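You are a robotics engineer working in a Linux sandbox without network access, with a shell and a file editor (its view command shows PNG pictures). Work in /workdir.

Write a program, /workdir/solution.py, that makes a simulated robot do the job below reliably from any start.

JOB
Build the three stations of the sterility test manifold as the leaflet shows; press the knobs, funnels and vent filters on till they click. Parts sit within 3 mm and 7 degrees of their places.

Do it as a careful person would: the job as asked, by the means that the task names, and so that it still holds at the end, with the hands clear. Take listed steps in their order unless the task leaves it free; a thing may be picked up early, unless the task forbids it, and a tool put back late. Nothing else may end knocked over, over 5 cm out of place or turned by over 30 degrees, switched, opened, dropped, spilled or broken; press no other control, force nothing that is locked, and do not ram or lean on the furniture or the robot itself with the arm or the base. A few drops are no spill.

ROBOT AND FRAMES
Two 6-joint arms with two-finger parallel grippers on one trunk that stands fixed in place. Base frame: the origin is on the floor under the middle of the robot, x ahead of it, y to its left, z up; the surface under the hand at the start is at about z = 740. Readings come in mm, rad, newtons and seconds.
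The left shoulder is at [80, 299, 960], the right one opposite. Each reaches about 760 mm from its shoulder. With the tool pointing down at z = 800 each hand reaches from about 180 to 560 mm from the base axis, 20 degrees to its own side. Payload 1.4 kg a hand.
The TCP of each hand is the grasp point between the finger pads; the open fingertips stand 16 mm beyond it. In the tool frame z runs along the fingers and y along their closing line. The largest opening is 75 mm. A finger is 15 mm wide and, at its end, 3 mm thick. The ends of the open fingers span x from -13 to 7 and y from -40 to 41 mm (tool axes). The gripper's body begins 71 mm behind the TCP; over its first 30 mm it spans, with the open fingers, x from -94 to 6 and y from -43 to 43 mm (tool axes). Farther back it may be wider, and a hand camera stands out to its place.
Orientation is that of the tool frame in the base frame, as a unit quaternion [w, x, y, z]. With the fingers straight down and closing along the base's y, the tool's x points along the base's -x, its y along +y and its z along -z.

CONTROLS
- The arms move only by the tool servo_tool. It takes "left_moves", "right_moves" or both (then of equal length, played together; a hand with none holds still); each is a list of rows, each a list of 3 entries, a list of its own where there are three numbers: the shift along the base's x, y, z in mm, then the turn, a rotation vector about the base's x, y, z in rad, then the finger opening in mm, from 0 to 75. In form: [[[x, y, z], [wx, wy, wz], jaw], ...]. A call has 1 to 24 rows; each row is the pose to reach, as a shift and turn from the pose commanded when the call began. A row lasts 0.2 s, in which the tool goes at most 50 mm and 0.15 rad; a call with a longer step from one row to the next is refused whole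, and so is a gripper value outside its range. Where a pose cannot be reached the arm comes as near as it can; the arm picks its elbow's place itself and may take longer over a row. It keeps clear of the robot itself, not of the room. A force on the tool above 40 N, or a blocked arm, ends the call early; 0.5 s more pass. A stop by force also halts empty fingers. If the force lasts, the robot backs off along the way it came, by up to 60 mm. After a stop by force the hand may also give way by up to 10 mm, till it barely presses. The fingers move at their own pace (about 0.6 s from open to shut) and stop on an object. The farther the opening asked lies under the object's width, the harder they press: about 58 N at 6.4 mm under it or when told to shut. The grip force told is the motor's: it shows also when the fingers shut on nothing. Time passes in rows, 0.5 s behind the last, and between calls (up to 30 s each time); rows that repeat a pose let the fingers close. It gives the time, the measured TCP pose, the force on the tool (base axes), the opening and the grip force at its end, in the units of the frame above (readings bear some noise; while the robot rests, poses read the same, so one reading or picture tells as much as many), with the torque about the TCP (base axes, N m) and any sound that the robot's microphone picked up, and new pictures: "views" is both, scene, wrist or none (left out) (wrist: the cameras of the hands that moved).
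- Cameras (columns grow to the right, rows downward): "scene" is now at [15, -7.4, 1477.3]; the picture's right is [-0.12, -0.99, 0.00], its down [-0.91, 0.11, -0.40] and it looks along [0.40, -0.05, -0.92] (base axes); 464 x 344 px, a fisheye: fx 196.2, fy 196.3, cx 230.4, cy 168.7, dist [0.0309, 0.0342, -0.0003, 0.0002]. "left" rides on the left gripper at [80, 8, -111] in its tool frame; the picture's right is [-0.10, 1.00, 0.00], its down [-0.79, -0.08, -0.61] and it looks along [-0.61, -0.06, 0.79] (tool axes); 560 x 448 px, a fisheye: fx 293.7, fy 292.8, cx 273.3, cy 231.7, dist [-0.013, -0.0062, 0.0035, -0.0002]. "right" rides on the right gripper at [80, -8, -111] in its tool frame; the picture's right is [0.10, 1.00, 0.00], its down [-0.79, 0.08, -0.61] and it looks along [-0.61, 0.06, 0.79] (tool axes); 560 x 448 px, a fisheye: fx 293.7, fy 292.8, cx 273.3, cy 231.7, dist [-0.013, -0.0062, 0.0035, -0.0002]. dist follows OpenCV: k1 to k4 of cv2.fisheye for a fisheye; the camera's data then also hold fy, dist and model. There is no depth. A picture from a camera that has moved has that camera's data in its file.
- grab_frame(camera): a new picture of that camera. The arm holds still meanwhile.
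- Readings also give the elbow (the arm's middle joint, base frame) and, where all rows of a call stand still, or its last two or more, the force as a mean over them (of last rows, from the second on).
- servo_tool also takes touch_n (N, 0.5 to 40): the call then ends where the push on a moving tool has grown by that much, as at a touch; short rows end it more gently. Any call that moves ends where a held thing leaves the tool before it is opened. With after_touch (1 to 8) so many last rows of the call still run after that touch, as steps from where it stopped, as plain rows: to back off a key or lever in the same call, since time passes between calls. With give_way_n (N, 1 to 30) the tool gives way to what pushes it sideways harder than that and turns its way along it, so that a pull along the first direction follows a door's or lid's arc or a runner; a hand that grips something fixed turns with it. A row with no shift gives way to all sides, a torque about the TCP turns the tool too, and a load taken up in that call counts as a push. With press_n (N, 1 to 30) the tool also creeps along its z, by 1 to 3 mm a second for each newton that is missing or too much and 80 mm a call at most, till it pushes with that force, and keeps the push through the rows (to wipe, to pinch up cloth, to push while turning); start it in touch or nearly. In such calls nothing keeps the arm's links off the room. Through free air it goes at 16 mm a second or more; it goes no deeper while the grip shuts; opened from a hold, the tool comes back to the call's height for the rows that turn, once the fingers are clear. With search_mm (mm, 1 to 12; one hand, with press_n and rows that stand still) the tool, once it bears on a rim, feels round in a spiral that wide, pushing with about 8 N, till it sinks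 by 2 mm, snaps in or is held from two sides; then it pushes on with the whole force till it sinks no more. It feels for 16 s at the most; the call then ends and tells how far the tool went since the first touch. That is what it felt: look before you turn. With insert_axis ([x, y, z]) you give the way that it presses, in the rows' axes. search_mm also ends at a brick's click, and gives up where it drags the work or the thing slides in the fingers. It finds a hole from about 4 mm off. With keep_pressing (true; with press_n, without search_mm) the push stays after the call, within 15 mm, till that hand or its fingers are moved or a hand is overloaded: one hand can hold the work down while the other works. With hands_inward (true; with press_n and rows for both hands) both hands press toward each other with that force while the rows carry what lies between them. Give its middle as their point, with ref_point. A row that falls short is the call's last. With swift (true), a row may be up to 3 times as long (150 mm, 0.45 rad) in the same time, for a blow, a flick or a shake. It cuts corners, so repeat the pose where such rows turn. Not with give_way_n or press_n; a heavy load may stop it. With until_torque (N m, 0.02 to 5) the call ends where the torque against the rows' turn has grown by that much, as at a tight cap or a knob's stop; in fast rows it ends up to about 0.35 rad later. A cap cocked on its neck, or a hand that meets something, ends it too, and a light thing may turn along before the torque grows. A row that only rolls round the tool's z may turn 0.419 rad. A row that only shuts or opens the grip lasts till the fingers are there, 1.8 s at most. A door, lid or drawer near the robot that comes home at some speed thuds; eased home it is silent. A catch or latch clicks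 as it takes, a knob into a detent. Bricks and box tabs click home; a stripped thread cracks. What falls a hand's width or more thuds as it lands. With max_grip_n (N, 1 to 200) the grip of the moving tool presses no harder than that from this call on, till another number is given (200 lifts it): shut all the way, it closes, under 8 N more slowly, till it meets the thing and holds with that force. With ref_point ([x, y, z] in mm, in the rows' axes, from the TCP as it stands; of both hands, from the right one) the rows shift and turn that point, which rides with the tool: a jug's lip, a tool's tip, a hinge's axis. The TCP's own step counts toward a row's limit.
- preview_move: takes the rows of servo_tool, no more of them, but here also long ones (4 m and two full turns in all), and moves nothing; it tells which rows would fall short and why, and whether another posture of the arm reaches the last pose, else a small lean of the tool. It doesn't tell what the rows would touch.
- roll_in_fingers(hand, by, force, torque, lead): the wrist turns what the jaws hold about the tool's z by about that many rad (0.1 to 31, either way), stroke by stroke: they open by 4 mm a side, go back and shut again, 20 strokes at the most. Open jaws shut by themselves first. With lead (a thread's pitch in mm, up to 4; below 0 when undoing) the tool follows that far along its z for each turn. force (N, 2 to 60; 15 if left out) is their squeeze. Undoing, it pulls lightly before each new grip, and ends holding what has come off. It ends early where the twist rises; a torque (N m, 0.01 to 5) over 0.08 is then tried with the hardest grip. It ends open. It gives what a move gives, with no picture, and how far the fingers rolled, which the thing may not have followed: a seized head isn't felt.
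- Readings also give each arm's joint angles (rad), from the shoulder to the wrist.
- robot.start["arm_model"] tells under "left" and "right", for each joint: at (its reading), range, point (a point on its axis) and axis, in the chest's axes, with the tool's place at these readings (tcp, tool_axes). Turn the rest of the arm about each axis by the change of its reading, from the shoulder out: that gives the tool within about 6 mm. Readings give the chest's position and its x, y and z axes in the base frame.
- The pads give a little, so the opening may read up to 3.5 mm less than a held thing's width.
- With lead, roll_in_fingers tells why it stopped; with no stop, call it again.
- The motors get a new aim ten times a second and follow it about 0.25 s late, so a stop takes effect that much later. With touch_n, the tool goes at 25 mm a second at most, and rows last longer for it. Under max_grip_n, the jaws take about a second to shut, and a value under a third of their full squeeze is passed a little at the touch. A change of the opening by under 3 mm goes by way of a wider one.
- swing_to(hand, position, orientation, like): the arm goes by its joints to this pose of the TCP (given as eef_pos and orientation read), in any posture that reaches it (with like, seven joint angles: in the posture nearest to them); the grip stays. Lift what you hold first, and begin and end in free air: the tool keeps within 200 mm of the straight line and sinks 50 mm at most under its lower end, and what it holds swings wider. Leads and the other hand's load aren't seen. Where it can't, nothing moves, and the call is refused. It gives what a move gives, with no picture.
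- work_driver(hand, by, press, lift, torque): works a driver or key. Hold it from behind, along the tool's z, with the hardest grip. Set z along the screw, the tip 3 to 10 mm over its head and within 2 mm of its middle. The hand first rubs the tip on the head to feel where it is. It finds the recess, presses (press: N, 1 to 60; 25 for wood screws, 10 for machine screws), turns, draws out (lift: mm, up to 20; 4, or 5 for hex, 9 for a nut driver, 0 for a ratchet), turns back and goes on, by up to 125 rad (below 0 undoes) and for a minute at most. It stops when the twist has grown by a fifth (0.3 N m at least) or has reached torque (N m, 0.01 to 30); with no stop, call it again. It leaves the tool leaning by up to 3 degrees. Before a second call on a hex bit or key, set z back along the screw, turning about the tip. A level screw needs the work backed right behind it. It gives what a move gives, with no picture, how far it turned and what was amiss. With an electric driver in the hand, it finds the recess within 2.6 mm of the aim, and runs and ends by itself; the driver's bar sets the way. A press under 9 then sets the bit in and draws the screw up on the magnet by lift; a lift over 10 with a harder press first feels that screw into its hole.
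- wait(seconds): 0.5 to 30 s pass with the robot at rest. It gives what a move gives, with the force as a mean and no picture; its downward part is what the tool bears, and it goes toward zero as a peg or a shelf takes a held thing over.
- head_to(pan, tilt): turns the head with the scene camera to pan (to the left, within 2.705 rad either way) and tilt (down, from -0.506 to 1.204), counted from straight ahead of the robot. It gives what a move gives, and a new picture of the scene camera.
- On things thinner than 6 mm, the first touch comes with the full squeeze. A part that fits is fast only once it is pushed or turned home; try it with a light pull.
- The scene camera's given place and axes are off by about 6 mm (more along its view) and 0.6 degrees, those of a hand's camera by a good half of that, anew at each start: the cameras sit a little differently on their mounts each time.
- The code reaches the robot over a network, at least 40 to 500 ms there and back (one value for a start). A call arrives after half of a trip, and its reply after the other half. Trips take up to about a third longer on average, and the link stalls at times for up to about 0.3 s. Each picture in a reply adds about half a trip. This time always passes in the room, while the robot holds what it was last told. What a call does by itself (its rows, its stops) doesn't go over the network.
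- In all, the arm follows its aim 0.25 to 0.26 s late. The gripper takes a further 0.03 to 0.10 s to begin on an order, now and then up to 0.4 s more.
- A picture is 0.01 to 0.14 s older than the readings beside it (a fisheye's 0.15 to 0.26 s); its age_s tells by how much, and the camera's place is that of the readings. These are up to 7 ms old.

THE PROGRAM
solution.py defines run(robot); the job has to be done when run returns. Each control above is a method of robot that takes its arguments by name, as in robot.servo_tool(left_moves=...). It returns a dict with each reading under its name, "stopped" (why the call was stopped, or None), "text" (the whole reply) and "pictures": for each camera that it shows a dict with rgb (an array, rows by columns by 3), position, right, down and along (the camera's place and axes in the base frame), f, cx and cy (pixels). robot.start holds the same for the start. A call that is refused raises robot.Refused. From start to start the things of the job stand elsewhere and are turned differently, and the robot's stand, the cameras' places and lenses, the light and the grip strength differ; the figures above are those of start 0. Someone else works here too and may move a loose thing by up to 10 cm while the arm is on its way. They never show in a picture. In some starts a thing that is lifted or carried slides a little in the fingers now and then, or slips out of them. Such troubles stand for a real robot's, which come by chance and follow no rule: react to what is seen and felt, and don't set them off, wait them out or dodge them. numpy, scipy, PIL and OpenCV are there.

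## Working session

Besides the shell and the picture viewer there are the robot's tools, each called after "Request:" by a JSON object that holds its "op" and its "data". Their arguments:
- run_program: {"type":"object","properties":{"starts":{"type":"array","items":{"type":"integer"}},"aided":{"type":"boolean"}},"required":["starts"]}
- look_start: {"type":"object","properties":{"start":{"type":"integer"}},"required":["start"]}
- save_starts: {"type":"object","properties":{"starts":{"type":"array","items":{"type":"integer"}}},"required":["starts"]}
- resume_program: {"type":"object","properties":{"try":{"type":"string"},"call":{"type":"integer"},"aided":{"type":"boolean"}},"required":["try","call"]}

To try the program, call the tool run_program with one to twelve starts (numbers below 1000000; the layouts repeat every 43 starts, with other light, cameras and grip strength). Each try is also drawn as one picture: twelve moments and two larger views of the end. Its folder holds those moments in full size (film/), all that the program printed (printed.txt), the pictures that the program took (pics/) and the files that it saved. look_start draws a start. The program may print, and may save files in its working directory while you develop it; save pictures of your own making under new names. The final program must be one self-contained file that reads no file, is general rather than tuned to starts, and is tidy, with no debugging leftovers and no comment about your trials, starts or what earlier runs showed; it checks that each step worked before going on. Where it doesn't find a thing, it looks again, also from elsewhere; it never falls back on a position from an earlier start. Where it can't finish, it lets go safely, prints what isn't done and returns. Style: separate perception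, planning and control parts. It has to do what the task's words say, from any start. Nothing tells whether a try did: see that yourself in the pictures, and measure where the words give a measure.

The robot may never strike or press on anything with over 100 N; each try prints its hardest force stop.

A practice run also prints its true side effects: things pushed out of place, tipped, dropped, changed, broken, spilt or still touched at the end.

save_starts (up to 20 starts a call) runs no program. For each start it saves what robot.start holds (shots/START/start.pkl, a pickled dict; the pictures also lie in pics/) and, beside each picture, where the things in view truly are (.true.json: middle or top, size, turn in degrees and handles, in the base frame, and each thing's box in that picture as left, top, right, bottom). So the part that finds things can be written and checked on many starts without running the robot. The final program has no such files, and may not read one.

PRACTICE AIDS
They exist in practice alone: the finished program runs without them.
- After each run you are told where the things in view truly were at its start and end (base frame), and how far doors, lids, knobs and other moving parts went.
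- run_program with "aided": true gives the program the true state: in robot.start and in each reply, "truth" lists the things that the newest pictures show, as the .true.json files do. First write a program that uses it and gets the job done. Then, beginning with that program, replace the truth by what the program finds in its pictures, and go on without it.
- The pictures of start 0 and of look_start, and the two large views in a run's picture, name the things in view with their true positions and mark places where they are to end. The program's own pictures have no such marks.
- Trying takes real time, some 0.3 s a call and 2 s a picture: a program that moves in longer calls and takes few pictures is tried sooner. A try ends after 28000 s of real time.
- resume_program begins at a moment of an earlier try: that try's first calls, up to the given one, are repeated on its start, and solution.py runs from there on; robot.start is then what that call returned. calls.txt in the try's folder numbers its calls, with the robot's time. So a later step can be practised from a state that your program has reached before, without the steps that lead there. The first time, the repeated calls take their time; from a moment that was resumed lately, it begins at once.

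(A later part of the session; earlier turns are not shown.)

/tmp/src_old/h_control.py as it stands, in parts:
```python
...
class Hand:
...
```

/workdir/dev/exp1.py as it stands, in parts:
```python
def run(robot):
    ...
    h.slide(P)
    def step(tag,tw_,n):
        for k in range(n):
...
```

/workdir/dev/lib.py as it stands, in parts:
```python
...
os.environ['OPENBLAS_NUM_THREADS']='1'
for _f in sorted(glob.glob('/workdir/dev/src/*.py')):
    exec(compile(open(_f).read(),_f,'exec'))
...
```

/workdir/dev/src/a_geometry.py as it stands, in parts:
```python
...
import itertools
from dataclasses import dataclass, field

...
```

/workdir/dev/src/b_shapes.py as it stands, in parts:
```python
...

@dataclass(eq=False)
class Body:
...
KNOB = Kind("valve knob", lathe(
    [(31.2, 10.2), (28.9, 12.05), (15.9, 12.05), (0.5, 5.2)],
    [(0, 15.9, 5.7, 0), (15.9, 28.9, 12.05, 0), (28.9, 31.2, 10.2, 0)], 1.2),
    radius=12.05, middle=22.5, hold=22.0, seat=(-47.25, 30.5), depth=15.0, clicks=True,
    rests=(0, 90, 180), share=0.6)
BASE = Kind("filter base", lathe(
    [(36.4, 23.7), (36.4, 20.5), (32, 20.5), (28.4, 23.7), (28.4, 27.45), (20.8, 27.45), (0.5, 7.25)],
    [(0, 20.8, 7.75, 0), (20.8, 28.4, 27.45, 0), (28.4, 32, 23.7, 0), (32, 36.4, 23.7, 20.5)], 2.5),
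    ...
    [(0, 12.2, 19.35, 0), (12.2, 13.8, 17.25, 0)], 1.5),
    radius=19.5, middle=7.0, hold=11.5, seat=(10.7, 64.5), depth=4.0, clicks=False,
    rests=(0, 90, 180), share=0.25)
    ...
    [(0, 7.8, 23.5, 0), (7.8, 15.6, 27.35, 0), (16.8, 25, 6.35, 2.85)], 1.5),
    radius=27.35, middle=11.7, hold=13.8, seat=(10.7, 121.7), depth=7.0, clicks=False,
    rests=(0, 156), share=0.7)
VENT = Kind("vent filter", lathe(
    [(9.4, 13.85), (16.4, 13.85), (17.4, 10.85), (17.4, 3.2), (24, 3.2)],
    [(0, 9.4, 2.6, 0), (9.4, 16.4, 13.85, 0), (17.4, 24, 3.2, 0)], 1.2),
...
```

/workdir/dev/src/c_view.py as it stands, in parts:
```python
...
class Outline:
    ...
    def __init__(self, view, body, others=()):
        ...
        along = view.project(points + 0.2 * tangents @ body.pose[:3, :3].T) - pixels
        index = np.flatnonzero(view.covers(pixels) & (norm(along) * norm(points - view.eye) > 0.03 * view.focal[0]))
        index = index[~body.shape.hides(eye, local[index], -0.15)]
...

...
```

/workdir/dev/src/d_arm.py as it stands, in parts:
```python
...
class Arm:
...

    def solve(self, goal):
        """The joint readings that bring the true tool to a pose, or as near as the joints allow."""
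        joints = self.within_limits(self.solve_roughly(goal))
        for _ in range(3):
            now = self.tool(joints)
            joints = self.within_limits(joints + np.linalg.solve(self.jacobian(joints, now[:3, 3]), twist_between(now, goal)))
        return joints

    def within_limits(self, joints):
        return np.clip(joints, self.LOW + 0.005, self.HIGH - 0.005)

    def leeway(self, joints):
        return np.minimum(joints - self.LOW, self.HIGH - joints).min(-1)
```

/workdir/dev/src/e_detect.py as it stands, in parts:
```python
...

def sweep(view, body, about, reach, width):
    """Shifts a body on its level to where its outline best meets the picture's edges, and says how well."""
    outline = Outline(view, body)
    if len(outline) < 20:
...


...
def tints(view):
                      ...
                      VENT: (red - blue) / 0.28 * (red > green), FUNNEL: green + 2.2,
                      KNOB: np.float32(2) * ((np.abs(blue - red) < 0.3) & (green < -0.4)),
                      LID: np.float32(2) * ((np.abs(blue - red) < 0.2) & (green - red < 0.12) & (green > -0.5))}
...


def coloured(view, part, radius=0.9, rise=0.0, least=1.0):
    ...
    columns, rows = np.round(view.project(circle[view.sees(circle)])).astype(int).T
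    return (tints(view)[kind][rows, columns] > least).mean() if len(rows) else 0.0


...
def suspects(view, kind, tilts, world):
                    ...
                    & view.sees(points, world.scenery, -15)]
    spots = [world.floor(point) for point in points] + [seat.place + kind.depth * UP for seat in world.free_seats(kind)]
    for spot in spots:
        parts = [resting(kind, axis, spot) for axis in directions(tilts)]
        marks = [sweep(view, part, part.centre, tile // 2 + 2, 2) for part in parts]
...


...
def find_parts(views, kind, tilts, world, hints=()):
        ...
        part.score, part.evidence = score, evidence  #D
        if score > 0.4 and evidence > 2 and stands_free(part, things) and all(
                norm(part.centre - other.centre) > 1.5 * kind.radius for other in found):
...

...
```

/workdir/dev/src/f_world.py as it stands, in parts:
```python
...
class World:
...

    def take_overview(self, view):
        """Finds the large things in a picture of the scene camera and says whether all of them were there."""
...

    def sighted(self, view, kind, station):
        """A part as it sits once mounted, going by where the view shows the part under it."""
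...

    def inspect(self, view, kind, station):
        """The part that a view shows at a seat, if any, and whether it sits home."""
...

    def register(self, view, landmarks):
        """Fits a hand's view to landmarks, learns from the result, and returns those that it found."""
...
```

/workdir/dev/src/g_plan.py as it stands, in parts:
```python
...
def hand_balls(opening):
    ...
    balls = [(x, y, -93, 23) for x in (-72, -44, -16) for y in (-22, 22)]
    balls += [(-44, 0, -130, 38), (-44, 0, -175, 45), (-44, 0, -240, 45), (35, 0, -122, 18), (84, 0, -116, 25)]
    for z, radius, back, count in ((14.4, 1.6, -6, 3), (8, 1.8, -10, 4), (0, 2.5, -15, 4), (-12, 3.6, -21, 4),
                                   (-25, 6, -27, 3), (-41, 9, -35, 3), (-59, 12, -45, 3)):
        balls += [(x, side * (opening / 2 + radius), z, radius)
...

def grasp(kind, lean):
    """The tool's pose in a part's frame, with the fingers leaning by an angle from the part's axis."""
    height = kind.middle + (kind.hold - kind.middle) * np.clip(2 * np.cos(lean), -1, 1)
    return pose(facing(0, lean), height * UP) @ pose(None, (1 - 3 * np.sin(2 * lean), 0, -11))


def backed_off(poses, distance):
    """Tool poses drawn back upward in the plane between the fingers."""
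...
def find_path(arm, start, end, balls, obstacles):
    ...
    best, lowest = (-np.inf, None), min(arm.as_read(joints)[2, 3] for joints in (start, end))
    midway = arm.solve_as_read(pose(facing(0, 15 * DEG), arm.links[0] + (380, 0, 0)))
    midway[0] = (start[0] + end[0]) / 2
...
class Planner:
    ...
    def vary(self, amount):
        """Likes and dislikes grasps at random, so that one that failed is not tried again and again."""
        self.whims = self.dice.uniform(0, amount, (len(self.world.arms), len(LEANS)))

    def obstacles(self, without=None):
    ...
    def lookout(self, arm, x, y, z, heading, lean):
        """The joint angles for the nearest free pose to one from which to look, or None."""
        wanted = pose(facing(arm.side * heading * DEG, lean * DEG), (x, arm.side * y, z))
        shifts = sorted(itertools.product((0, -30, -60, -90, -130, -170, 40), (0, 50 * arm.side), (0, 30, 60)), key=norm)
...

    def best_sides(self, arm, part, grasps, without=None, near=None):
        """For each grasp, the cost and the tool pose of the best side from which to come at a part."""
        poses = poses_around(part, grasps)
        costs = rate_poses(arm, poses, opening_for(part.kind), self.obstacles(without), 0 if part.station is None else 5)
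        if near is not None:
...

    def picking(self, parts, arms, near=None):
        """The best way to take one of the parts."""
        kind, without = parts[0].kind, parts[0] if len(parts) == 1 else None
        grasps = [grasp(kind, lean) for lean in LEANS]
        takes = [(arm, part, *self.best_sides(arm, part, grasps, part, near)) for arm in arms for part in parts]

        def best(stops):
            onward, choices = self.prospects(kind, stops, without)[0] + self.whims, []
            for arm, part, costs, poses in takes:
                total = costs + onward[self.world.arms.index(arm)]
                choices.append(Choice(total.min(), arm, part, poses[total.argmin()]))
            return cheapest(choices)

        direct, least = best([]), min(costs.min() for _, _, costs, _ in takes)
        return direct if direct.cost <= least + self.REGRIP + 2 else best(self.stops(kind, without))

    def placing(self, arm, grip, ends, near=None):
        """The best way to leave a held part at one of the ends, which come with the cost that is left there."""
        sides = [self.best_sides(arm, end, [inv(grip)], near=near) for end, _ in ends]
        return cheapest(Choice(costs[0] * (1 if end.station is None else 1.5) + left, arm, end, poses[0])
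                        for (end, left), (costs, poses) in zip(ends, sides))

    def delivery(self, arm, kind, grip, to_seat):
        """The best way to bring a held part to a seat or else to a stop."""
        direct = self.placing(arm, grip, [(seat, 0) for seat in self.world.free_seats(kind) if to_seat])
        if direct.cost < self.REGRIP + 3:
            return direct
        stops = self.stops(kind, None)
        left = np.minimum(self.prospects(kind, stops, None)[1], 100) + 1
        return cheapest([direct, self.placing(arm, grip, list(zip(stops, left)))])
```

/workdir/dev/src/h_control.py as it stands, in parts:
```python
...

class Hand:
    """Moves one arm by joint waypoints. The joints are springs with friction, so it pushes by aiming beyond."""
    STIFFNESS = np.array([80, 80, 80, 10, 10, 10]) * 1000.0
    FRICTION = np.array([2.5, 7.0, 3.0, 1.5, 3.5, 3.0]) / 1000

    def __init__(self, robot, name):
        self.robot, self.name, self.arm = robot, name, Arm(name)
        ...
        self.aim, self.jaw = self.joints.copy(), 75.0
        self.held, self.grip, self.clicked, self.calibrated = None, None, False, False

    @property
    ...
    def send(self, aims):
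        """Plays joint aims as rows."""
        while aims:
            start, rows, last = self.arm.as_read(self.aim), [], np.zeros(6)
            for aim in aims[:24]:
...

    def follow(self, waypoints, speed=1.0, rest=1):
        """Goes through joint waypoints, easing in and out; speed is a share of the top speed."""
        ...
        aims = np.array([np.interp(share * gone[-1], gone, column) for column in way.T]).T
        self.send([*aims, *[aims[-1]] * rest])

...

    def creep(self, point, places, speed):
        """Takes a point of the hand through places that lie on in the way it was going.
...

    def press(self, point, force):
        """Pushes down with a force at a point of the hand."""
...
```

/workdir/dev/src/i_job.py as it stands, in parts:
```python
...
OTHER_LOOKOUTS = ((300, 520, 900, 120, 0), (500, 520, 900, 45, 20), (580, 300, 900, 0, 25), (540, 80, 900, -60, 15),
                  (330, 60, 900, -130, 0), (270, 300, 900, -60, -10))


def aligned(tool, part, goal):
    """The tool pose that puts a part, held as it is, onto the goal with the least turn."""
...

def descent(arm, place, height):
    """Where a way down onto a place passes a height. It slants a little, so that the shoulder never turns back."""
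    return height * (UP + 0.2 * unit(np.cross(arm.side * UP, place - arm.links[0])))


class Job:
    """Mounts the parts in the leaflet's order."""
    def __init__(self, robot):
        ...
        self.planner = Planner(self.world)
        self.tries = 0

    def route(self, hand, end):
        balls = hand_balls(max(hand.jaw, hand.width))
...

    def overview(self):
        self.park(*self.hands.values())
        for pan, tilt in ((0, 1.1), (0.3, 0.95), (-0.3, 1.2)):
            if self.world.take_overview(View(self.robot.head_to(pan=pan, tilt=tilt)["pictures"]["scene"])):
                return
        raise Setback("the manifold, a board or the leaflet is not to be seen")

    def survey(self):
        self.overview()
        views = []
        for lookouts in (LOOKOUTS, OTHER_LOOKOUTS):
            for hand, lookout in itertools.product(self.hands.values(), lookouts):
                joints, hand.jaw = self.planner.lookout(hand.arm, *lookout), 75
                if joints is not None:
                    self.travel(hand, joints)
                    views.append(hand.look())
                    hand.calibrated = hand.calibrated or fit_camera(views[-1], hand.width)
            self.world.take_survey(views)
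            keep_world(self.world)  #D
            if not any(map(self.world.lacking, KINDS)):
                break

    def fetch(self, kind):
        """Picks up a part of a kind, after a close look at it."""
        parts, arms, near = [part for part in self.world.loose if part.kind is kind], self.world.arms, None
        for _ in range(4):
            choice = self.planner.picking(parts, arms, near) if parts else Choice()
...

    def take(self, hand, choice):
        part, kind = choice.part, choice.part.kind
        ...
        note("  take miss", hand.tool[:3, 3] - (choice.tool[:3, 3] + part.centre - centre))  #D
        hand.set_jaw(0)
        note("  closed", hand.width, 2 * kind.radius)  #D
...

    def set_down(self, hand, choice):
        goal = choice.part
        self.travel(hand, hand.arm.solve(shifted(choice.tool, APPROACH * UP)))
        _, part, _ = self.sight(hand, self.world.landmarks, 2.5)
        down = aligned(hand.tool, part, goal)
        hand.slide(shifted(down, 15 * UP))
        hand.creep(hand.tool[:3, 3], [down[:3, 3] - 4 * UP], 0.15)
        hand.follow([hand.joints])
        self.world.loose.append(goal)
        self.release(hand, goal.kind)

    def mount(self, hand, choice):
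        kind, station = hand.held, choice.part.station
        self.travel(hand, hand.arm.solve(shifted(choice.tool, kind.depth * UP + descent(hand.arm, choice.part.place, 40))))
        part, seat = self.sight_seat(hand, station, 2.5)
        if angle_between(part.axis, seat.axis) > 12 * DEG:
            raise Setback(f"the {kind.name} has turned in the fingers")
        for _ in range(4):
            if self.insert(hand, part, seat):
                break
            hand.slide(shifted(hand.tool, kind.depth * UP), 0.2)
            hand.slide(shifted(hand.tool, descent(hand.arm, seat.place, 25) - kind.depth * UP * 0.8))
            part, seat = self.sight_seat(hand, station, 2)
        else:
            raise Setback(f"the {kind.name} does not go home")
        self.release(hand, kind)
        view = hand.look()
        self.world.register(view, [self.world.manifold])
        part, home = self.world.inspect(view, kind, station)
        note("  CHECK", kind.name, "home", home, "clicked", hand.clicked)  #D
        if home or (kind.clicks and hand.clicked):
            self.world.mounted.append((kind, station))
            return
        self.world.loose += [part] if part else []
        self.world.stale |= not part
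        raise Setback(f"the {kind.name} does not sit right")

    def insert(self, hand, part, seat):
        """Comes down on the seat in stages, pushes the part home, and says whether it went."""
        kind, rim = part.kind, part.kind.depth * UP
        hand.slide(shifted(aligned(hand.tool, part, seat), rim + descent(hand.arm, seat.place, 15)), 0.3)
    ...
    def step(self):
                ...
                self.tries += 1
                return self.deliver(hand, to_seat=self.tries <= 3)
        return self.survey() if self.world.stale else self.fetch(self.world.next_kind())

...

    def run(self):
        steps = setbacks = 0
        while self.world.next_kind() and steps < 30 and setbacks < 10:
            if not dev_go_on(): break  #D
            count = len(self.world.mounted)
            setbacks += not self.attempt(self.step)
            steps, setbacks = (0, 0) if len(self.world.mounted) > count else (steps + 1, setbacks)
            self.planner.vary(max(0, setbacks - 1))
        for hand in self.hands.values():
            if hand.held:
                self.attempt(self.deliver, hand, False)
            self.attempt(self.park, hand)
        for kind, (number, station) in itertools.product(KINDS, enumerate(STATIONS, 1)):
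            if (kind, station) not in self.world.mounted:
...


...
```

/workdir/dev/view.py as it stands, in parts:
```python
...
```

View /workdir/v/a.png

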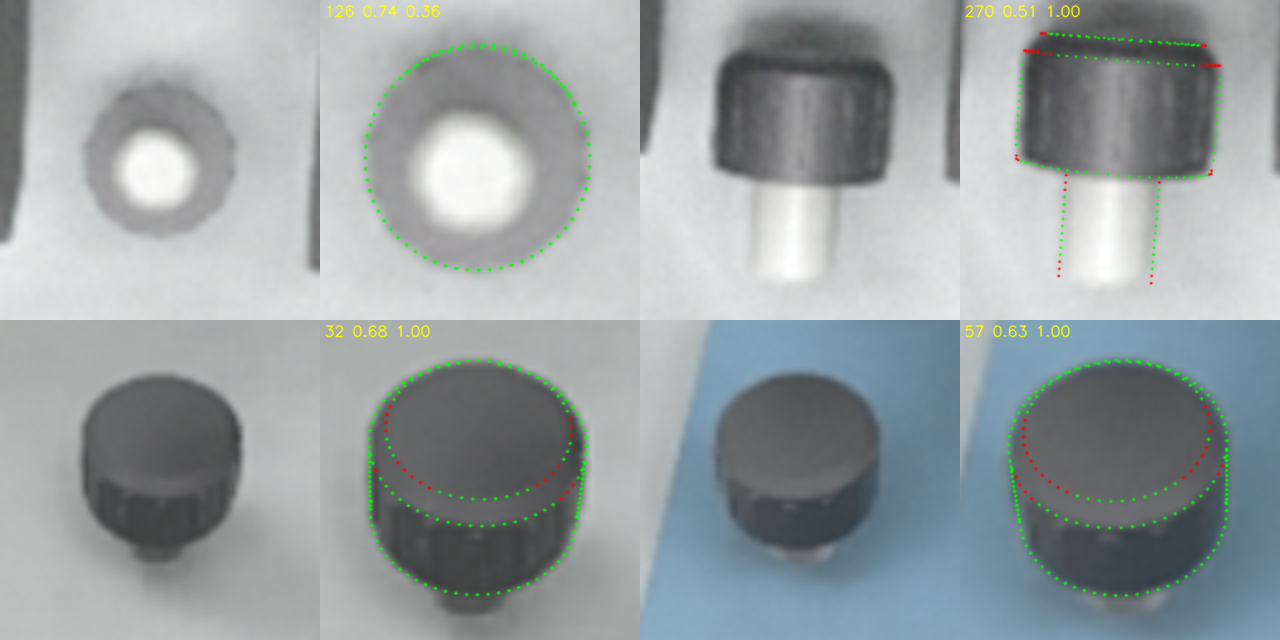

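```bash
cd /workdir/dev; cp -r src /tmp/src_011; cat > ed.py <<'E'
def sub(f,*pairs):
    p='/workdir/dev/src/'+f+'.py';s=open(p).read()
    for a,b in zip(pairs[::2],pairs[1::2]):
        assert s.count(a)==1,(f,s.count(a),a[:70]);s=s.replace(a,b)
    open(p,'w').write(s)
def between(f,a,b,new):
    p='/workdir/dev/src/'+f+'.py';s=open(p).read();assert s.count(a)==1,(f,a);i=s.index(a);j=s.index(b,i) if b else len(s)
    open(p,'w').write(s[:i]+new+s[j:])
E
cat > /tmp/e1.py <<'E'
from ed import *
sub('b_shapes',
"(15.9, 12.05), (0.5, 5.2)]","(15.9, 12.05), (15.9, 5.7), (0, 5.3)]",
"middle=22.5, hold=22.0","middle=22.5, hold=25.5",
"    rests=(0, 90, 180), share=0.6)","    rests=(0, 67, 90, 180), share=0.6)",
"(20.8, 27.45), (0.5, 7.25)]","(20.8, 27.45), (0, 7.4)]",
"middle=7.0, hold=11.5","middle=7.0, hold=13.0",
"hold=13.8","hold=15.5",
"rests=(0, 156)","rests=(0, 90, 156)",
"[(9.4, 13.85), (16.4","[(0, 2.4), (9.4, 13.85), (16.4")
sub('c_view',"> 0.03 * view.focal[0]","> 0.06 * view.focal[0]")
sub('a_geometry',"dataclass, field","dataclass")
between('d_arm',"    def solve(self, goal):","    def within_limits",'''    def solve(self, goal):
        """The joint readings that bring the true tool to a pose, or as near as the joints allow."""
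        joints, weights = self.within_limits(self.solve_roughly(goal)), np.repeat([1, 150], 3)
        for _ in range(3):
            now = self.tool(joints)
            joints = self.advance(joints, self.jacobian(joints, now[:3, 3]) * weights[:, None], twist_between(now, goal) * weights)
        return joints

    def advance(self, joints, slopes, change):
        """The joints after a step that makes a change; the others make up for one that meets its limit."""
        wanted = joints + np.linalg.lstsq(slopes, change, rcond=None)[0]
        allowed = self.within_limits(wanted.clip(joints - 0.2, joints + 0.2))
        rest = np.linalg.lstsq(slopes * (allowed == wanted), change - slopes @ (allowed - joints), rcond=None)[0]
        return self.within_limits(allowed + rest.clip(-0.2, 0.2))

''')
sub('e_detect',
"KNOB: np.float32(2) * ((np.abs(blue - red) < 0.3) & (green < -0.4)),","KNOB: green / -0.4 * (np.abs(blue - red) < 0.3),",
"    return (tints(view)[kind][rows, columns] > least)","""    if kind is KNOB and abs(part.axis @ unit(view.eye - part.centre)) > 0.8:
        least *= GLARE
    return (tints(view)[kind][rows, columns] > least)""",
"\n\ndef sweep(","\nGLARE = 0.4  # share of its darkness that a glossy black face keeps when it is seen head-on\n\n\ndef sweep(",
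"score > 0.4 and evidence > 2 and","score > 0.4 and (evidence > 2 or part in hints) and")
E
PYTHONPATH=. python3 /tmp/e1.py; cat d4.py; cat > k4.py <<'E'
exec(open('lib.py').read())
# funnel: brightness of collar vs top band
for run in ('011_start0','011_start4','011_start12','011_start16'):
  L=readlog(run);out=[]
  for r in [r[1] for r in L if r[0]=='fit' and r[1]['who'] in('refit','fit_held') and r[1]['bodies'][0][0]=='filter funnel']:
    v,B,O=restore(run,r);p=Part(FUNNEL,B[0].pose);e=apply(inv(p.pose),v.eye);a=np.arctan2(e[1],e[0])+np.linspace(-1,1,15);g=v.hues()[1];row=[]
    for z in (4.5,16,52,63):
        P=apply(p.pose,np.c_[27.4*np.cos(a),27.4*np.sin(a),z+0*a]);row.append(np.median(v.sample(g,v.project(P)[None])))
    print(run,r['pic'],r['who'],np.array(row))
E
python3 k4.py
```

```text
__name__='x';exec(open('d2.py').read())
def gcentre(p): return p.place+p.axis*p.kind.shape.tubes[:,3].max()/2
_fp=find_parts
def find_parts(V,kind,tilts,w):
    t0=time.time();F=_fp(V,kind,tilts,w);out=[];off=[t for t in T if t['name']=='filter manifold'][0]['centre']-w.manifold.place-[0,0,26]
    for p in F[:4]:
        d=min([(norm(t['centre']-gcentre(p)-off),t['tilt']) for t in T if t['name']==kind.name],default=(99,0));alt=max([e for sc,e,q in DEV['judged'] if norm(p.centre-q.centre)<20 and angle_between(p.axis,q.axis)>25*DEG],default=0)
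        if p.score<.5 or alt>.85*p.evidence or (d[0]<25 and (d[0]>5 or abs(d[1]-p.tilt/DEG)>7)) or p is F[-1] and len(F)>3:
            out.append(f"#{F.index(p)} s{p.score:.2f} e{p.evidence:.1f}/{alt:.1f} t{p.tilt/DEG:.0f}"+(f"({d[1]}) d{d[0]:.0f}" if d[0]<25 else f" ?{p.centre[:2].round()}"))
    if out or len(F)<3: print(f'  {kind.name[-6:]} n{len(F)}',' | '.join(out))
    return F
def save_world(w,f): pickle.dump(([(a.errors,a.camera) for a in w.arms],[b.pose for b in w.landmarks],[(b.shape.hulls,b.pose) for b in w.scenery],[(p.kind.name,p.pose) for p in w.loose]),open(f,'wb'))
for s in map(int,sys.argv[1:]):
    run=f'010_start{s}';T=all_truth(run);t0=time.time();print('start',s)
    sc=load_view(run,list(picmap(run))[0]);arms={n:Arm(n) for n in SIDE};w=World(list(arms.values()));assert w.take_overview(sc)
    V=survey_views(run,arms)
    for v in V[::6]:
        a=v.arm;v.pose=a.camera;Fit(v,spread(3,.3*DEG),[v],[Body(gripper_shapes(a.side,v.width)[0],pose())]).search();a.camera=v.pose
    for v in V: v.screens=[Body(gripper_shapes(v.arm.side,v.width)[1],inv(v.arm.camera))];v.pose=v.arm.tool(v.joints)@v.arm.camera
    w.take_survey(V);save_world(w,f'/tmp/world{s}.pkl');print('  time',round(time.time()-t0),'cloths',len(w.scenery)-1,'leaflet',w.scenery[0].place-w.boards[1].place-pickle.load(open('gba.pkl','rb'))[s][1][3][1][:3,3]+pickle.load(open('gba.pkl','rb'))[s][1][2][1][:3,3])
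011_start0 255 refit [-0.4  -0.23 -0.21 -0.2 ]
011_start0 258 refit [-0.4  -0.22 -0.19 -0.17]
011_start0 263 fit_held [-0.2  -0.19 -0.21 -0.2 ]
011_start0 265 fit_held [-0.2  -0.27 -0.22 -0.21]
011_start0 267 fit_held [-0.21 -0.32 -0.23 -0.22]
011_start0 274 refit [-0.21 -0.34 -0.24 -0.24]
011_start0 278 refit [-0.59 -0.14 -0.12 -0.11]
011_start0 281 refit [-0.6  -0.15 -0.12 -0.09]
011_start0 287 fit_held [-0.04 -0.14 -0.15 -0.15]
011_start0 289 fit_held [-0.04 -0.21 -0.18 -0.13]
011_start0 291 fit_held [-0.06 -0.25 -0.18 -0.16]
011_start0 298 refit [-0.06 -0.28 -0.18 -0.19]
011_start0 301 refit [-0.41 -0.22 -0.2  -0.17]
011_start0 304 refit [-0.43 -0.22 -0.15 -0.14]
011_start0 310 fit_held [-0.31 -0.25 -0.23 -0.22]
011_start0 312 fit_held [-0.33 -0.28 -0.23 -0.22]
011_start0 314 fit_held [-0.36 -0.29 -0.24 -0.23]
011_start0 317 fit_held [-0.29 -0.26 -0.23 -0.23]
011_start0 319 fit_held [-0.33 -0.28 -0.23 -0.22]
011_start0 321 fit_held [-0.37 -0.29 -0.24 -0.23]
011_start0 324 fit_held [-0.33 -0.26 -0.25 -0.23]
011_start0 326 fit_held [-0.37 -0.29 -0.24 -0.23]
011_start0 328 fit_held [-0.38 -0.31 -0.24 -0.22]
011_start0 335 refit [-0.47 -0.35 -0.27 -0.27]
011_start0 347 refit [-0.06 -0.26 -0.18 -0.16]
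011_start0 349 refit [-0.06 -0.27 -0.17 -0.19]
011_start0 351 refit [-0.06 -0.27 -0.18 -0.19]
011_start0 358 refit [-0.08 -0.26 -0.21 -0.21]
011_start0 369 refit [-0.28 -0.35 -0.25 -0.23]
011_start0 371 refit [-0.25 -0.36 -0.24 -0.25]
011_start0 373 refit [-0.24 -0.35 -0.25 -0.25]
011_start0 380 refit [-0.23 -0.35 -0.27 -0.28]
011_start0 390 refit [-0.4 -0.4 -0.3 -0.3]
011_start0 392 refit [-0.37 -0.38 -0.3  -0.29]
011_start0 394 refit [-0.33 -0.37 -0.28 -0.28]
011_start0 398 refit [-0.37 -0.37 -0.29 -0.27]
011_start0 404 refit [-0.37 -0.4  -0.32 -0.33]
011_start12 95 refit [-0.58 -0.38 -0.37 -0.37]
011_start12 267 refit [-0.55 -0.38 -0.37 -0.36]
011_start12 781 refit [-0.47 -0.33 -0.32 -0.31]
011_start12 784 refit [-0.51 -0.32 -0.28 -0.24]
011_start12 789 fit_held [-0.19 -0.17 -0.2  -0.18]
011_start12 791 fit_held [-0.19 -0.27 -0.22 -0.2 ]
011_start12 793 fit_held [-0.24 -0.31 -0.22 -0.19]
011_start12 800 refit [-0.22 -0.33 -0.19 -0.22]
011_start12 802 refit [-0.39 -0.3  -0.23 -0.2 ]
011_start12 805 refit [-0.46 -0.29 -0.19 -0.18]
011_start12 811 fit_held [-0.27 -0.21 -0.23 -0.19]
011_start12 813 fit_held [-0.34 -0.26 -0.22 -0.19]
011_start12 815 fit_held [-0.4  -0.26 -0.23 -0.2 ]
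011_start12 821 refit [-0.5  -0.36 -0.3  -0.26]
011_start12 823 refit [-0.77 -0.36 -0.31 -0.31]
011_start12 826 refit [-0.66 -0.2  -0.12 -0.08]
011_start12 831 fit_held [-0.4  -0.29 -0.21 -0.2 ]
011_start12 833 fit_held [-0.5  -0.27 -0.2  -0.21]
011_start12 835 fit_held [-0.49 -0.27 -0.21 -0.22]
011_start12 842 refit [-0.6  -0.33 -0.26 -0.24]
011_start12 852 refit [-0.24 -0.33 -0.22 -0.18]
011_start12 854 refit [-0.24 -0.33 -0.21 -0.23]
011_start12 856 refit [-0.23 -0.33 -0.19 -0.21]
011_start12 863 refit [-0.28 -0.34 -0.27 -0.27]
011_start12 874 refit [-0.48 -0.37 -0.26 -0.28]
011_start12 876 refit [-0.45 -0.35 -0.27 -0.26]
011_start12 878 refit [-0.44 -0.35 -0.26 -0.26]
011_start12 885 refit [-0.46 -0.38 -0.31 -0.31]
```

```bash
cd /workdir/dev; cat > /tmp/e2.py <<'E'
from ed import *
sub('e_detect',
"""    spots = [world.floor(point) for point in points] + [seat.place + kind.depth * UP for seat in world.free_seats(kind)]
""","""    spots = [world.floor(point) for point in points]
    spots += [seat.place + height * UP for seat in world.free_seats(kind) for height in (0, kind.depth)]
""")
between('f_world',"    def take_overview","    def sighted",'''    def take_overview(self, view, least):
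        """Finds the large things in a picture of the scene camera and says whether all fit at least so well."""
        fits = [locate(view, assembly_shape(self.mounted), range(250, 700, 100), range(-200, 201, 100), range(0, 360, 5))]
        fits += [locate(view, BOARDS[name], range(300, 700, 100), (side * 230, side * 330), range(-12, 13, 3))
                 for name, side in SIDE.items()]
        fits.append(locate(view, LEAFLET, range(500, 900, 80), range(-160, 161, 80), range(-21, 22, 3)))
        note("overview", [(round(fit.score, 2), fit.free.place) for fit in fits])  #D
        if min(fit.score for fit in fits) < least:
            return False
        for landmark, fit in zip(self.landmarks, fits):
            self.put(landmark, fit.free.pose)
        self.scenery = [fits[-1].free, *find_cloths(view, self.boards[0].place[0] + 220)]
        return True

    def take_survey(self, views, any_tilt):
        """Registers the hands' views of the table and finds the loose parts in them anew."""
        before, self.loose, self.stale = self.loose, [], False
        for view in 2 * sorted(views, key=lambda view: -len(Outline(view, self.manifold))):
            self.register(view, self.landmarks)
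        leaflet = self.scenery[0]
        leaflet.pose[2, 3] = TABLE
        Fit(leaflet, spread((8, 8, 0), (0, 0, 2 * DEG)), views, [leaflet], self.built()).refine((6, 4, 2.5, 1.5))
        searches = [(BASE, BASE.rests), (MEMBRANE, MEMBRANE.rests), (VENT, VENT.rests), (FUNNEL, (0,)), (LID, (0,)),
                    (KNOB, KNOB.rests), (FUNNEL, FUNNEL.rests), (LID, LID.rests)]
        for kind, tilts in searches + [(kind, (22, 60, 120)) for kind in KINDS if any_tilt]:
            if self.lacking(kind):
                hints = [part for part in before if part.kind is kind and part not in self.loose]
                self.loose += find_parts(views, kind, tilts, self, hints)[:self.lacking(kind)]

    def lacking(self, kind):
        return len(STATIONS) - sum(part.kind is kind for part in self.built()[1:] + self.loose)

    def due(self):
        """The loose parts that may be mounted next; one that lies on the manifold comes first."""
        parts = [part for part in self.loose if part.kind is self.next_kind()]
        return [part for part in parts if self.floor(part.centre)[2] > TABLE + 20][:1] or parts

    def review(self, view, target):
        """Fits a target and the loose parts round it anew to a close view, and looks for those that are gone."""
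        self.register(view, self.landmarks)
        for part in [part for part in self.loose if norm(part.centre - target.centre) < 120]:
            others = [other for other in self.built() + self.loose if other is not part]
            if part is not target and view.sees(apply(part.pose, part.shape.points), others).mean() < 0.85:
                continue
            mark = refit(view, part, self.things(), (5, 5, 3), 7 * DEG).score * likeness(view, part)
            if mark < 0.36 or (part is target and (mark < 0.48 or part.tilt > 20 * DEG)):
                self.loose.remove(part)
                found = find_parts([view], part.kind, part.kind.rests, self, [part])[:1]
                self.loose += found
                self.stale |= not found

''')
between('f_world',"    def inspect","    def register",'''    def inspect(self, view, kind, station, slack):
        """The part that a view shows at a seat, if any, and whether it sits home to within a slack."""
        self.register(view, [self.manifold])
        seat = self.sighted(view, kind, station)
        part = Part(kind, seat.pose)
        others = [thing for thing, place in zip(self.built(), [None, *self.mounted]) if place != (kind, station)]
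        if refit(view, part, others, 2, 3 * DEG).score * likeness(view, part) < 0.38:
            return None, False
        off, tilt = part.centre - seat.centre, angle_between(part.axis, seat.axis)
        return part, norm(off[:2]) < slack and off[2] + kind.radius * tilt < slack and tilt < 6 * DEG

''')
sub('g_plan',
"(35, 0, -122, 18), (84, 0, -116, 25)]\n","(35, 0, -122, 18), (84, 0, -116, 25)]\n    balls += [(-93, y, -70, 4) for y in (-39, -13, 13, 39)]\n",
'''def grasp(kind, lean):
    """The tool's pose in a part's frame, with the fingers leaning by an angle from the part's axis."""
    height = kind.middle + (kind.hold - kind.middle) * np.clip(2 * np.cos(lean), -1, 1)
    return pose(facing(0, lean), height * UP) @''','''def grasp(kind, lean, short=0.0):
    """The tool's pose in a part's frame, with the fingers leaning from the part's axis and pinching short of it."""
    height = kind.middle + (kind.hold - kind.middle) * np.clip(2 * np.cos(lean), -1, 1) - short / 4
    return pose(facing(0, lean), (-short * np.sign(lean), 0, max(height, min(kind.middle, kind.hold)) if short else height)) @''',
"""self.obstacles(without), 0 if part.station is None else 5)""","""self.obstacles(without), raised)""",
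"""def best_sides(self, arm, part, grasps, without=None, near=None):""","""def best_sides(self, arm, part, grasps, without=None, near=None, raised=0.0):""",
)
between('g_plan',"def grasp(kind","def backed_off",'''def grasp(kind, lean, short=0.0):
    """The tool's pose in a part's frame, with the fingers leaning from the part's axis and pinching short of it."""
    height = kind.middle + (kind.hold - kind.middle) * np.clip(2 * np.cos(lean), -1, 1) * (0.6 if short else 1)
    return pose(facing(0, lean), (-short * np.sign(lean), 0, height)) @ pose(None, (1 - 3 * np.sin(2 * lean), 0, -11))


''')
between('g_plan',"    def picking",None,'''    def picking(self, parts, arms, near=None):
        """The best way to take one of the parts; one at the edge of reach is pinched short."""
        kind, without = parts[0].kind, parts[0] if len(parts) == 1 else None
        takes, reach = [], 5 + kind.radius / 4
        for short, extra in itertools.product((0, reach / 2, reach), (0, -2.5 * DEG, 2.5 * DEG)):
            grasps = [grasp(kind, lean + extra, short) for lean in LEANS]
            for arm, part in itertools.product(arms, parts):
                costs, poses = self.best_sides(arm, part, grasps, part, near)
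                takes.append((arm, part, costs + 3 * (short / reach) ** 2, poses))
            least = min(costs.min() for _, _, costs, _ in takes)
            if least < 4:
                break

        def best(stops):
            onward, choices = self.prospects(kind, stops, without)[0] + self.whims, []
            for arm, part, costs, poses in takes:
                total = costs + onward[self.world.arms.index(arm)]
                choices.append(Choice(total.min(), arm, part, poses[total.argmin()]))
            return cheapest(choices)

        direct = best([])
        return direct if direct.cost <= least + self.REGRIP + 2 else best(self.stops(kind, without))

    def placing(self, arm, grip, ends, raised):
        """The best way to leave a held part at one of the ends, which come with the cost that is left there."""
        sides = [self.best_sides(arm, end, [inv(grip)], raised=raised) for end, _ in ends]
        return cheapest(Choice(costs[0] * (1 if end.station is None else 1.5) + left, arm, end, poses[0])
                        for (end, left), (costs, poses) in zip(ends, sides))

    def delivery(self, arm, kind, grip, to_seat):
        """The best way to bring a held part to a seat or else to a stop, if need be with the fingers landing first."""
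        direct = self.placing(arm, grip, [(seat, 0) for seat in self.world.free_seats(kind) if to_seat], 5)
        if direct.cost < self.REGRIP + 3:
            return direct
        stops = self.stops(kind, None)
        ends = list(zip(stops, np.minimum(self.prospects(kind, stops, None)[1], 100) + 1))
        choice = cheapest([direct, self.placing(arm, grip, ends, 2)])
        return choice if choice.cost < np.inf else self.placing(arm, grip, ends, 20)
''')
between('h_control',"    def creep","    def press",'''    def lead(self, point):
        """How far the aim lies beyond where a point of the hand has got to."""
        return self.arm.jacobian(self.joints, point)[:3] @ (self.aim - self.joints)

    def creep(self, point, places, speed=0.15):
        """Takes a point of the hand down through places that lie on in the way it was going.

        The last two joints keep still and the aim keeps most of its lead, so that friction and play cancel out.
        """
        local, joints, way = apply(inv(self.tool), point), self.joints, []
        excess = (self.lead(point) + descent(self.arm, point, self.LEAD)) * [0.3, 0.3, 0 if self.creeping else 0.67]
        for start, end in zip([point, *places], places):
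            for place in np.linspace(start, end, int(norm(end - start) / 6) + 2)[1:] - excess:
                for _ in range(2):
                    now = apply(self.arm.tool(joints), local)
                    slopes = np.vstack([self.arm.jacobian(joints, now)[:3] * [1, 1, 1, 1, 0, 0], (0, 150, 150, 150, 0, 0)])
                    joints = self.arm.advance(joints, slopes, np.r_[place - now, slopes[3] @ (self.joints - joints)])
                way.append(self.aim + joints - self.joints)
        self.follow(way, speed)
        self.creeping = True

    def sink(self, point, places):
        """Creeps down from place to place, each stretch making up for what the last one missed, till it is blocked."""
        local = apply(inv(self.tool), point)
        for place in places:
            point = apply(self.tool, local)
            if point[2] > place[2] + 0.8 and not (self.creeping and self.lead(point)[2] < -4 * self.LEAD):
                self.creep(point, [place])

''')
sub('h_control',
'''class Hand:''','''def descent(arm, place, height):
    """Where a way down onto a place passes a height. It slants a little, so that the shoulder never turns back."""
    return height * (UP + 0.2 * unit(np.cross(arm.side * UP, place - arm.links[0])))


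class Hand:''',
"3.0]) / 1000\n","3.0]) / 1000\n    LEAD = 2.7  # by which the aim runs ahead of a hand that sinks slowly\n",
"""        self.held, self.grip, self.clicked, self.calibrated = None, None, False, False
""","""        self.held, self.grip = None, None
        self.clicked = self.calibrated = self.creeping = False
""",
'''        """Plays joint aims as rows."""
''','''        """Plays joint aims as rows."""
        self.creeping = False
''',
"def follow(self, waypoints, speed=1.0, rest=1):","def follow(self, waypoints, speed=1.0):",
"self.send([*aims, *[aims[-1]] * rest])","self.send([*aims, aims[-1]])")
between('i_job',"def descent","class Job","")
between('i_job',"    def overview","    def fetch",'''    def overview(self):
        self.park(*self.hands.values())
        for pan, tilt, least in ((0, 1.1, 0.41), (0.3, 0.95, 0.41), (-0.3, 1.2, 0.39), (0.05, 1.0, 0.34)):
            if self.world.take_overview(View(self.robot.head_to(pan=pan, tilt=tilt)["pictures"]["scene"]), least):
                return
        raise Setback("the manifold, a board or the leaflet is not to be seen")

    def survey(self):
        """Looks over the whole table, and from more places if parts are missing or things keep going wrong."""
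        self.overview()
        views = []
        for lookouts in (LOOKOUTS, OTHER_LOOKOUTS):
            for hand, lookout in itertools.product(self.hands.values(), lookouts):
                joints, hand.jaw = self.planner.lookout(hand.arm, *lookout), 75
                if joints is not None:
                    self.travel(hand, joints)
                    views.append(hand.look())
                    hand.calibrated = hand.calibrated or fit_camera(views[-1], hand.width)
            self.world.take_survey(views, any_tilt=lookouts is OTHER_LOOKOUTS)
            keep_world(self.world)  #D
            if self.setbacks < 3 and not any(map(self.world.lacking, KINDS)):
                break

''')
sub('i_job',
"        self.tries = 0\n\n    def route","        self.tries = self.setbacks = self.silent = 0\n\n    def route",
'''    def fetch(self, kind):
        """Picks up a part of a kind, after a close look at it."""
        parts, arms, near = [part for part in self.world.loose if part.kind is kind], self.world.arms, None
''','''    def fetch(self):
        """Picks up a part that is due, after a close look at it."""
        kind, parts, arms, near = self.world.next_kind(), self.world.due(), self.world.arms, None
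''',
"self.fetch(self.world.next_kind())","self.fetch()")
between('i_job',"    def take(self","        hand.set_jaw(0)",'''    def straddle(self, hand, choice):
        """Lowers the open fingers round a part and says whether they got to the right height."""
        part = choice.part
        offset = choice.tool[:3, 3] - part.centre
        for slack in (1.2, 1.8, 3.0):
            hand.slide(backed_off(choice.tool, APPROACH - 10), 0.6)
            hand.slide(backed_off(choice.tool, 14))
            if refit(hand.look(), part, self.world.things(), 2, 1.5 * DEG).score < 0.33:
                break
            choice.tool[:3, 3] = part.centre + offset
            hand.sink(hand.tool[:3, 3], [backed_off(choice.tool, height)[:3, 3] for height in (8, 3.5, 0, 0)])
            note("  take miss", polar(hand, hand.tool[:3, 3] - choice.tool[:3, 3]))  #D
            if abs(hand.tool[2, 3] - choice.tool[2, 3]) < slack:
                return True
        hand.slide(backed_off(choice.tool, APPROACH))
        return False

    def take(self, hand, choice):
        part, kind = choice.part, choice.part.kind
        if not self.straddle(hand, choice):
            raise Setback(f"the fingers do not get round the {kind.name}")
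''')
between('i_job',"    def set_down","    def step",'''    def set_down(self, hand, choice):
        goal = choice.part
        self.travel(hand, hand.arm.solve(shifted(choice.tool, APPROACH * UP)))
        self.attempt(self.sight, hand, self.world.landmarks, 2.5)
        down = aligned(hand.tool, Part(goal.kind, hand.tool @ hand.grip), goal)
        hand.slide(shifted(down, 15 * UP))
        hand.sink(hand.tool[:3, 3], [down[:3, 3] + height * UP for height in (5, -1, -4)])
        note("  set down", hand.tool[:3, 3] - down[:3, 3], force_of(hand))  #D
        hand.follow([hand.joints])
        self.world.loose.append(goal)
        self.release(hand, goal.kind)

    def mount(self, hand, choice):
        """Puts the held part into a seat. Later tries aim off along the line of sight, where pictures tell least."""
        kind, station = hand.held, choice.part.station
        over = kind.depth * UP + descent(hand.arm, choice.part.place, 42)
        self.travel(hand, hand.arm.solve(shifted(choice.tool, over)))
        for bias in AIMS[self.tries - 1]:
            part, seat = self.sight_seat(hand, station, 2.5)
            if angle_between(part.axis, seat.axis) > 12 * DEG:
                raise Setback(f"the {kind.name} has turned in the fingers")
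            sight_line = unit(part.centre - (hand.tool @ hand.arm.camera)[:3, 3]) * [1, 1, 0]
            if self.insert(hand, part, seat, bias * sight_line):
                break
            hand.slide(shifted(hand.tool, (seat.place[2] + kind.depth + 12 - hand.load[2]) * UP), 0.2)
            hand.slide(shifted(hand.tool, seat.place + over - hand.load))
        else:
            raise Setback(f"the {kind.name} does not go into its seat")
        self.release(hand, kind)
        self.confirm(hand, kind, station)

    def insert(self, hand, part, seat, bias):
        """Comes down on the seat in stages, pushes the part home, and says whether it is in."""
        kind = part.kind

        def over_rim(height):
            return seat.place + bias + kind.depth * UP + descent(hand.arm, seat.place, height)

        hand.slide(shifted(aligned(hand.tool, part, seat), over_rim(20) - seat.place), 0.3)
        hand.sink(hand.load, [over_rim(14)])
        part, seat = self.sight_seat(hand, seat.station)
        note("  stage1 off", polar(hand, part.place - over_rim(14)), "tilt", round(angle_between(part.axis, seat.axis) / DEG, 1))  #D
        hand.sink(part.place, [over_rim(8), over_rim(3.5)])
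        part, seat = self.sight_seat(hand, seat.station)
        note("  stage2 off", polar(hand, part.place - over_rim(3.5)), "tilt", round(angle_between(part.axis, seat.axis) / DEG, 1), "bias", polar(hand, bias))  #D
        if norm((part.place - over_rim(4))[:2]) > 2.2 or angle_between(part.axis, seat.axis) > 3.5 * DEG:
            return False
        hand.creep(part.place, [over_rim(0.5), over_rim(0.5) - 5.5 * UP], 0.07)
        note("  entered", polar(hand, hand.load - seat.place), "of", kind.depth, "force", force_of(hand))  #D
        if (hand.load - seat.place)[2] > kind.depth - 2.2:
            hand.press(hand.load, 4)
            note("  NUDGED", polar(hand, hand.load - seat.place))  #D
            if not self.is_in(hand, seat.station):
                return False
        hand.creeping = True
        hand.creep(hand.load, [np.r_[hand.load[:2], seat.place[2] - 2]])
        note("  slid", polar(hand, hand.load - seat.place), "force", force_of(hand))  #D
        for force in (8, 14, 20) if kind.clicks else (4,):
            if not hand.clicked:
                hand.press(hand.load, force)
                note("  pressed", force, polar(hand, hand.load - seat.place), "force", force_of(hand))  #D
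        home = hand.clicked if kind.clicks else (hand.load - seat.place)[2] < 1.5
        hand.follow([hand.joints], 0.6)
        return home or self.is_in(hand, seat.station)

    def is_in(self, hand, station):
        """Whether a picture shows the held part inside its seat, or just over it and free to sink in."""
        hand.follow([hand.joints])
        part, seat = self.sight_seat(hand, station)
        kind, off = part.kind, part.place - seat.place
        note("  ON RIM?", polar(hand, off))  #D
        inside = off[2] < kind.depth - 2 and norm(off[:2]) < 4
        return hand.clicked or inside or (kind is MEMBRANE and off[2] < kind.depth + 3 and norm(off[:2]) < 1)

    def confirm(self, hand, kind, station):
        """Counts a part as mounted once it has clicked, or looks home and needs no click or gave none at three grips."""
        part, home = self.world.inspect(hand.look(), kind, station, 2.5 + 0.2 * self.setbacks)
        note("  CHECK", kind.name, "home", home, "clicked", hand.clicked)  #D
        self.silent += home
        if hand.clicked if kind.clicks and self.silent < 3 else home:
            self.world.mounted.append((kind, station))
            return
        self.world.loose += [part] if part else []
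        self.world.stale |= not part
        raise Setback(f"the {kind.name} is not home")

''')
between('i_job',"    def run(self):","        for kind, (number",'''    def run(self):
        steps = 0
        while self.world.next_kind() and steps < 50 and self.setbacks < 16:
            if not dev_go_on(): break  #D
            count, steps = len(self.world.mounted), steps + 1
            if not self.attempt(self.step):
                self.setbacks += 1
            if len(self.world.mounted) > count:
                steps = self.setbacks = self.silent = 0
            self.planner.vary(min(self.setbacks, 6))
        for hand in self.hands.values():
            for _ in range(3):
                if hand.held:
                    self.attempt(self.deliver, hand, False)
            self.attempt(self.park, hand)
''')
sub('i_job',"to_seat=self.tries <= 3","to_seat=self.tries <= len(AIMS)",
"""(270, 300, 900, -60, -10))
""","""(270, 300, 900, -60, -10))
# How far the tries at a seat aim off, round by round; after the last round the part is gripped anew.
AIMS = ((-0.3, -0.3, 0.9, -1.3), (0.3, 1.8, -2.2, -0.8))
"""
)
sub('g_plan',
'''        """Likes and dislikes grasps at random, so that one that failed is not tried again and again."""
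        self.whims = self.dice.uniform(0, amount, (len(self.world.arms), len(LEANS)))
''','''        """Favours grasps and shifts lookouts at random, so that what failed is not tried again and again."""
        self.whims = self.dice.uniform(0, amount, (len(self.world.arms), len(LEANS)))
        self.sidestep = self.dice.uniform(-1, 1, 3) * min(amount, 2) * [20, 20, 5]
''',"(x, arm.side * y, z))","(x, arm.side * y, z) + self.sidestep)",
"""    midway = arm.solve_as_read""","""    if norm((arm.as_read(end) - arm.as_read(start))[:2, 3]) > 120:
        lowest = max(lowest, TABLE + 85 + (balls[:, 2] + balls[:, 3]).max())
    midway = arm.solve_as_read""")
E
PYTHONPATH=. python3 /tmp/e2.py; sed -i 's/def find_parts(V,kind,tilts,w):/def find_parts(V,kind,tilts,w,h=()):/; s/w.take_survey(V)/w.take_survey(V,False)/' d4.py; (python3 d4.py 4 12 16 17 8 20 > /tmp/d4a.txt 2>&1 &) ; python3 p1.py 17 6 15 23 1 18 27; sleep 60; cat /tmp/d4a.txt
```

```text
start 17: knL1 knL1 knL1 baL1 baL1 
  STUCK filter base [(array([773., 445., 766.]), 3)]
diL3 diL3 
  STUCK membrane disc [(array([748., 308., 748.]), 2)]
fuL0 fuR1 fuL3 liR4 liR6(t0 s45>45) liR7(t0 s15>15)STOP[415.  30.]t0 liL2 veL2 veR4(t5 s33>38) veR8(t5 s49>45) 8 s
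start 6: knL1 knR1 knR2 baL0 baL1 baL2 diR2 diL2 diL3 fuR0 fuR1 fuR4(t0 s30>30) liR1 liR2 liR2 veR2 veR4(t4 s19>15) veR5(t2 s14>15) 6 s
start 15: knL1 knL1 knL4 baL0 baL1 baR4 diR2 diL2 diL2 fuR0 fuR0 fuR0 liR1 liR1 liR4 veR2 veR2 veR4(t5 s11>7) 6 s
start 23: knL1 knL1 knL2 baL0 baL0 baL2 diL2 diL2 diL2 fuR0 fuR1 fuR4(t0 s22>23) liR2 liR2 liL2 veR3 veR3 veL4(t1 s30>30) 6 s
start 1: knR1 knR1 knL6(t3 s42>45) baL1 baL2 baL3 diL3 diR3 diL3 fuR0 fuR0 fuR1 liR2 liR2 liR3 veR2 veR2 veR4 5 s
start 18: knR1 knL1 knL2 baL1 baR1 baL4 diR2 diL3 diL4(t1 s29>30) fuR0 fuR0 fuR1 liR2 liR2 liR3 veR2 veR3 veR4(t7 s37>30) 4 s
start 27: knL1 knL1 knL2 baL1 baL1 baL5(t1 s44>45) diL2 diL2 diL3 fuR1 fuR1 fuR4 liR2 liR3 liR7(t5 s5>0)STOP[295. -15.]t0 liL2 veR2 veR3 veL6(t9 s43>37) 9 s
start 4
Traceback (most recent call last):
  File "/workdir/dev/d4.py", line 15, in <module>
    sc=load_view(run,list(picmap(run))[0]);arms={n:Arm(n) for n in SIDE};w=World(list(arms.values()));assert w.take_overview(sc)
                                                                                                             ~~~~~~~~~~~~~~~^^^^
TypeError: World.take_overview() missing 1 required positional argument: 'least'
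```

```bash
cd /workdir/dev; sed -i 's/w.take_overview(sc)/w.take_overview(sc,.41)/' d4.py; (python3 d4.py 4 12 16 8 20 > /tmp/d4a.txt 2>&1 &) ; cat > p2.py <<'E'
exec(open('lib.py').read())
w,A=make_world(pickle.load(open('/tmp/world17.pkl','rb')));P=Planner(w);a=A['left'];print(tw(a.errors))
print([(p.kind.name,p.centre.round()) for p in w.loose if p.centre[0]>600]);print([b.place for b in w.landmarks+w.scenery])
for p in w.loose:
  if p.centre[0]>740:
    print(p.kind.name,p.centre)
    for lean in np.arange(40,62,2.5):
        g=grasp(p.kind,lean*DEG,5+p.kind.radius/4);T=poses_around(p,[g])[0];j=a.solve_roughly(T);k=np.argmax(a.leeway(j)-1e-3*abs(j[:,5]))
        T=T[k:k+1];B=hand_balls(opening_for(p.kind))
        print(lean,j[k],a.leeway(a.solve_roughly(backed_off(T,45))),clearance(T,B,[]),clearance(T,B,P.obstacles(p)))
cv2.imwrite('../v/a.png',up(load_view('010_start17',3).rgb[:,:,::-1],2))
E
rm ../v/a.png; python3 p2.py
```

```text
[[ 8.96 -2.86 -0.81 -0.21 -0.93 -0.16]
 [ 0.    0.01 -0.   -0.01  1.   -0.04]
 [ 0.21  0.01 -1.    0.12  0.01  0.01]
 [ 0.    0.01 -0.12  0.01  1.23 -0.07]
 [ 0.03  0.01 -0.69 -1.73 -0.    0.02]
 [ 0.04  0.   -0.14 -0.02 -0.    3.09]
 [ 0.4   0.31 -0.56  0.08  0.07  0.04]
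 [ 0.47 -0.1  -0.07  0.01  0.03  0.05]]
[('filter base', array([773., 445., 766.])), ('membrane disc', array([748., 308., 748.])), ('vent filter', array([ 679., -197.,  753.]))]
[array([551.6 ,  61.71, 740.  ]), array([513.06, 334.04, 740.  ]), array([ 517.32, -225.36,  740.  ]), array([733.68,  44.18, 740.  ]), array([1000.84,  517.88,  755.  ]), array([1032.66, -406.69,  755.  ])]
filter base [773.34 444.76 765.62]
40.0 [-0.21  1.53  0.24  0.6   1.56  0.05] [-0.21] [17.4] [11.56]
42.5 [-0.21  1.54  0.24  0.54  1.56  0.04] [-0.21] [17.44] [5.08]
45.0 [-0.21  1.56  0.24  0.49  1.56  0.04] [-0.21] [17.48] [-1.35]
47.5 [-0.21  1.57  0.24  0.43  1.56  0.04] [-0.21] [16.77] [-7.64]
50.0 [-0.21  1.53  0.35  0.32  1.56  0.04] [-0.21] [10.18] [-13.5]
52.5 [-0.21  1.42  0.61  0.13  1.56  0.04] [0.14] [3.55] [-17.69]
55.0 [-0.21  1.37  0.74 -0.    1.56  0.04] [0.29] [-3.12] [-18.18]
57.5 [-0.21  1.34  0.84 -0.12  1.56  0.04] [0.4] [-9.8] [-18.1]
60.0 [-0.21  1.32  0.92 -0.22  1.56  0.04] [0.49] [-16.49] [-22.49]
membrane disc [748.44 307.81 748.34]
40.0 [-0.02  1.53  0.24  0.69  1.53  0.04] [-0.21] [6.35] [6.35]
42.5 [-0.02  1.54  0.24  0.64  1.53  0.04] [-0.21] [6.37] [6.37]
45.0 [-0.02  1.45  0.45  0.47  1.53  0.04] [-0.16] [6.39] [3.58]
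47.5 [-0.02  1.35  0.68  0.3   1.53  0.04] [0.18] [6.4] [-1.26]
50.0 [-0.02  1.3   0.82  0.17  1.53  0.04] [0.34] [6.4] [-5.21]
52.5 [-0.02  1.26  0.92  0.06  1.53  0.04] [0.46] [5.58] [-7.6]
55.0 [-0.02  1.23  1.01 -0.04  1.53  0.04] [0.56] [-1.05] [-7.9]
57.5 [-0.02  1.21  1.09 -0.14  1.53  0.04] [0.64] [-7.72] [-13.72]
60.0 [-0.02  1.2   1.16 -0.24  1.53  0.04] [0.72] [-14.43] [-20.43]
```

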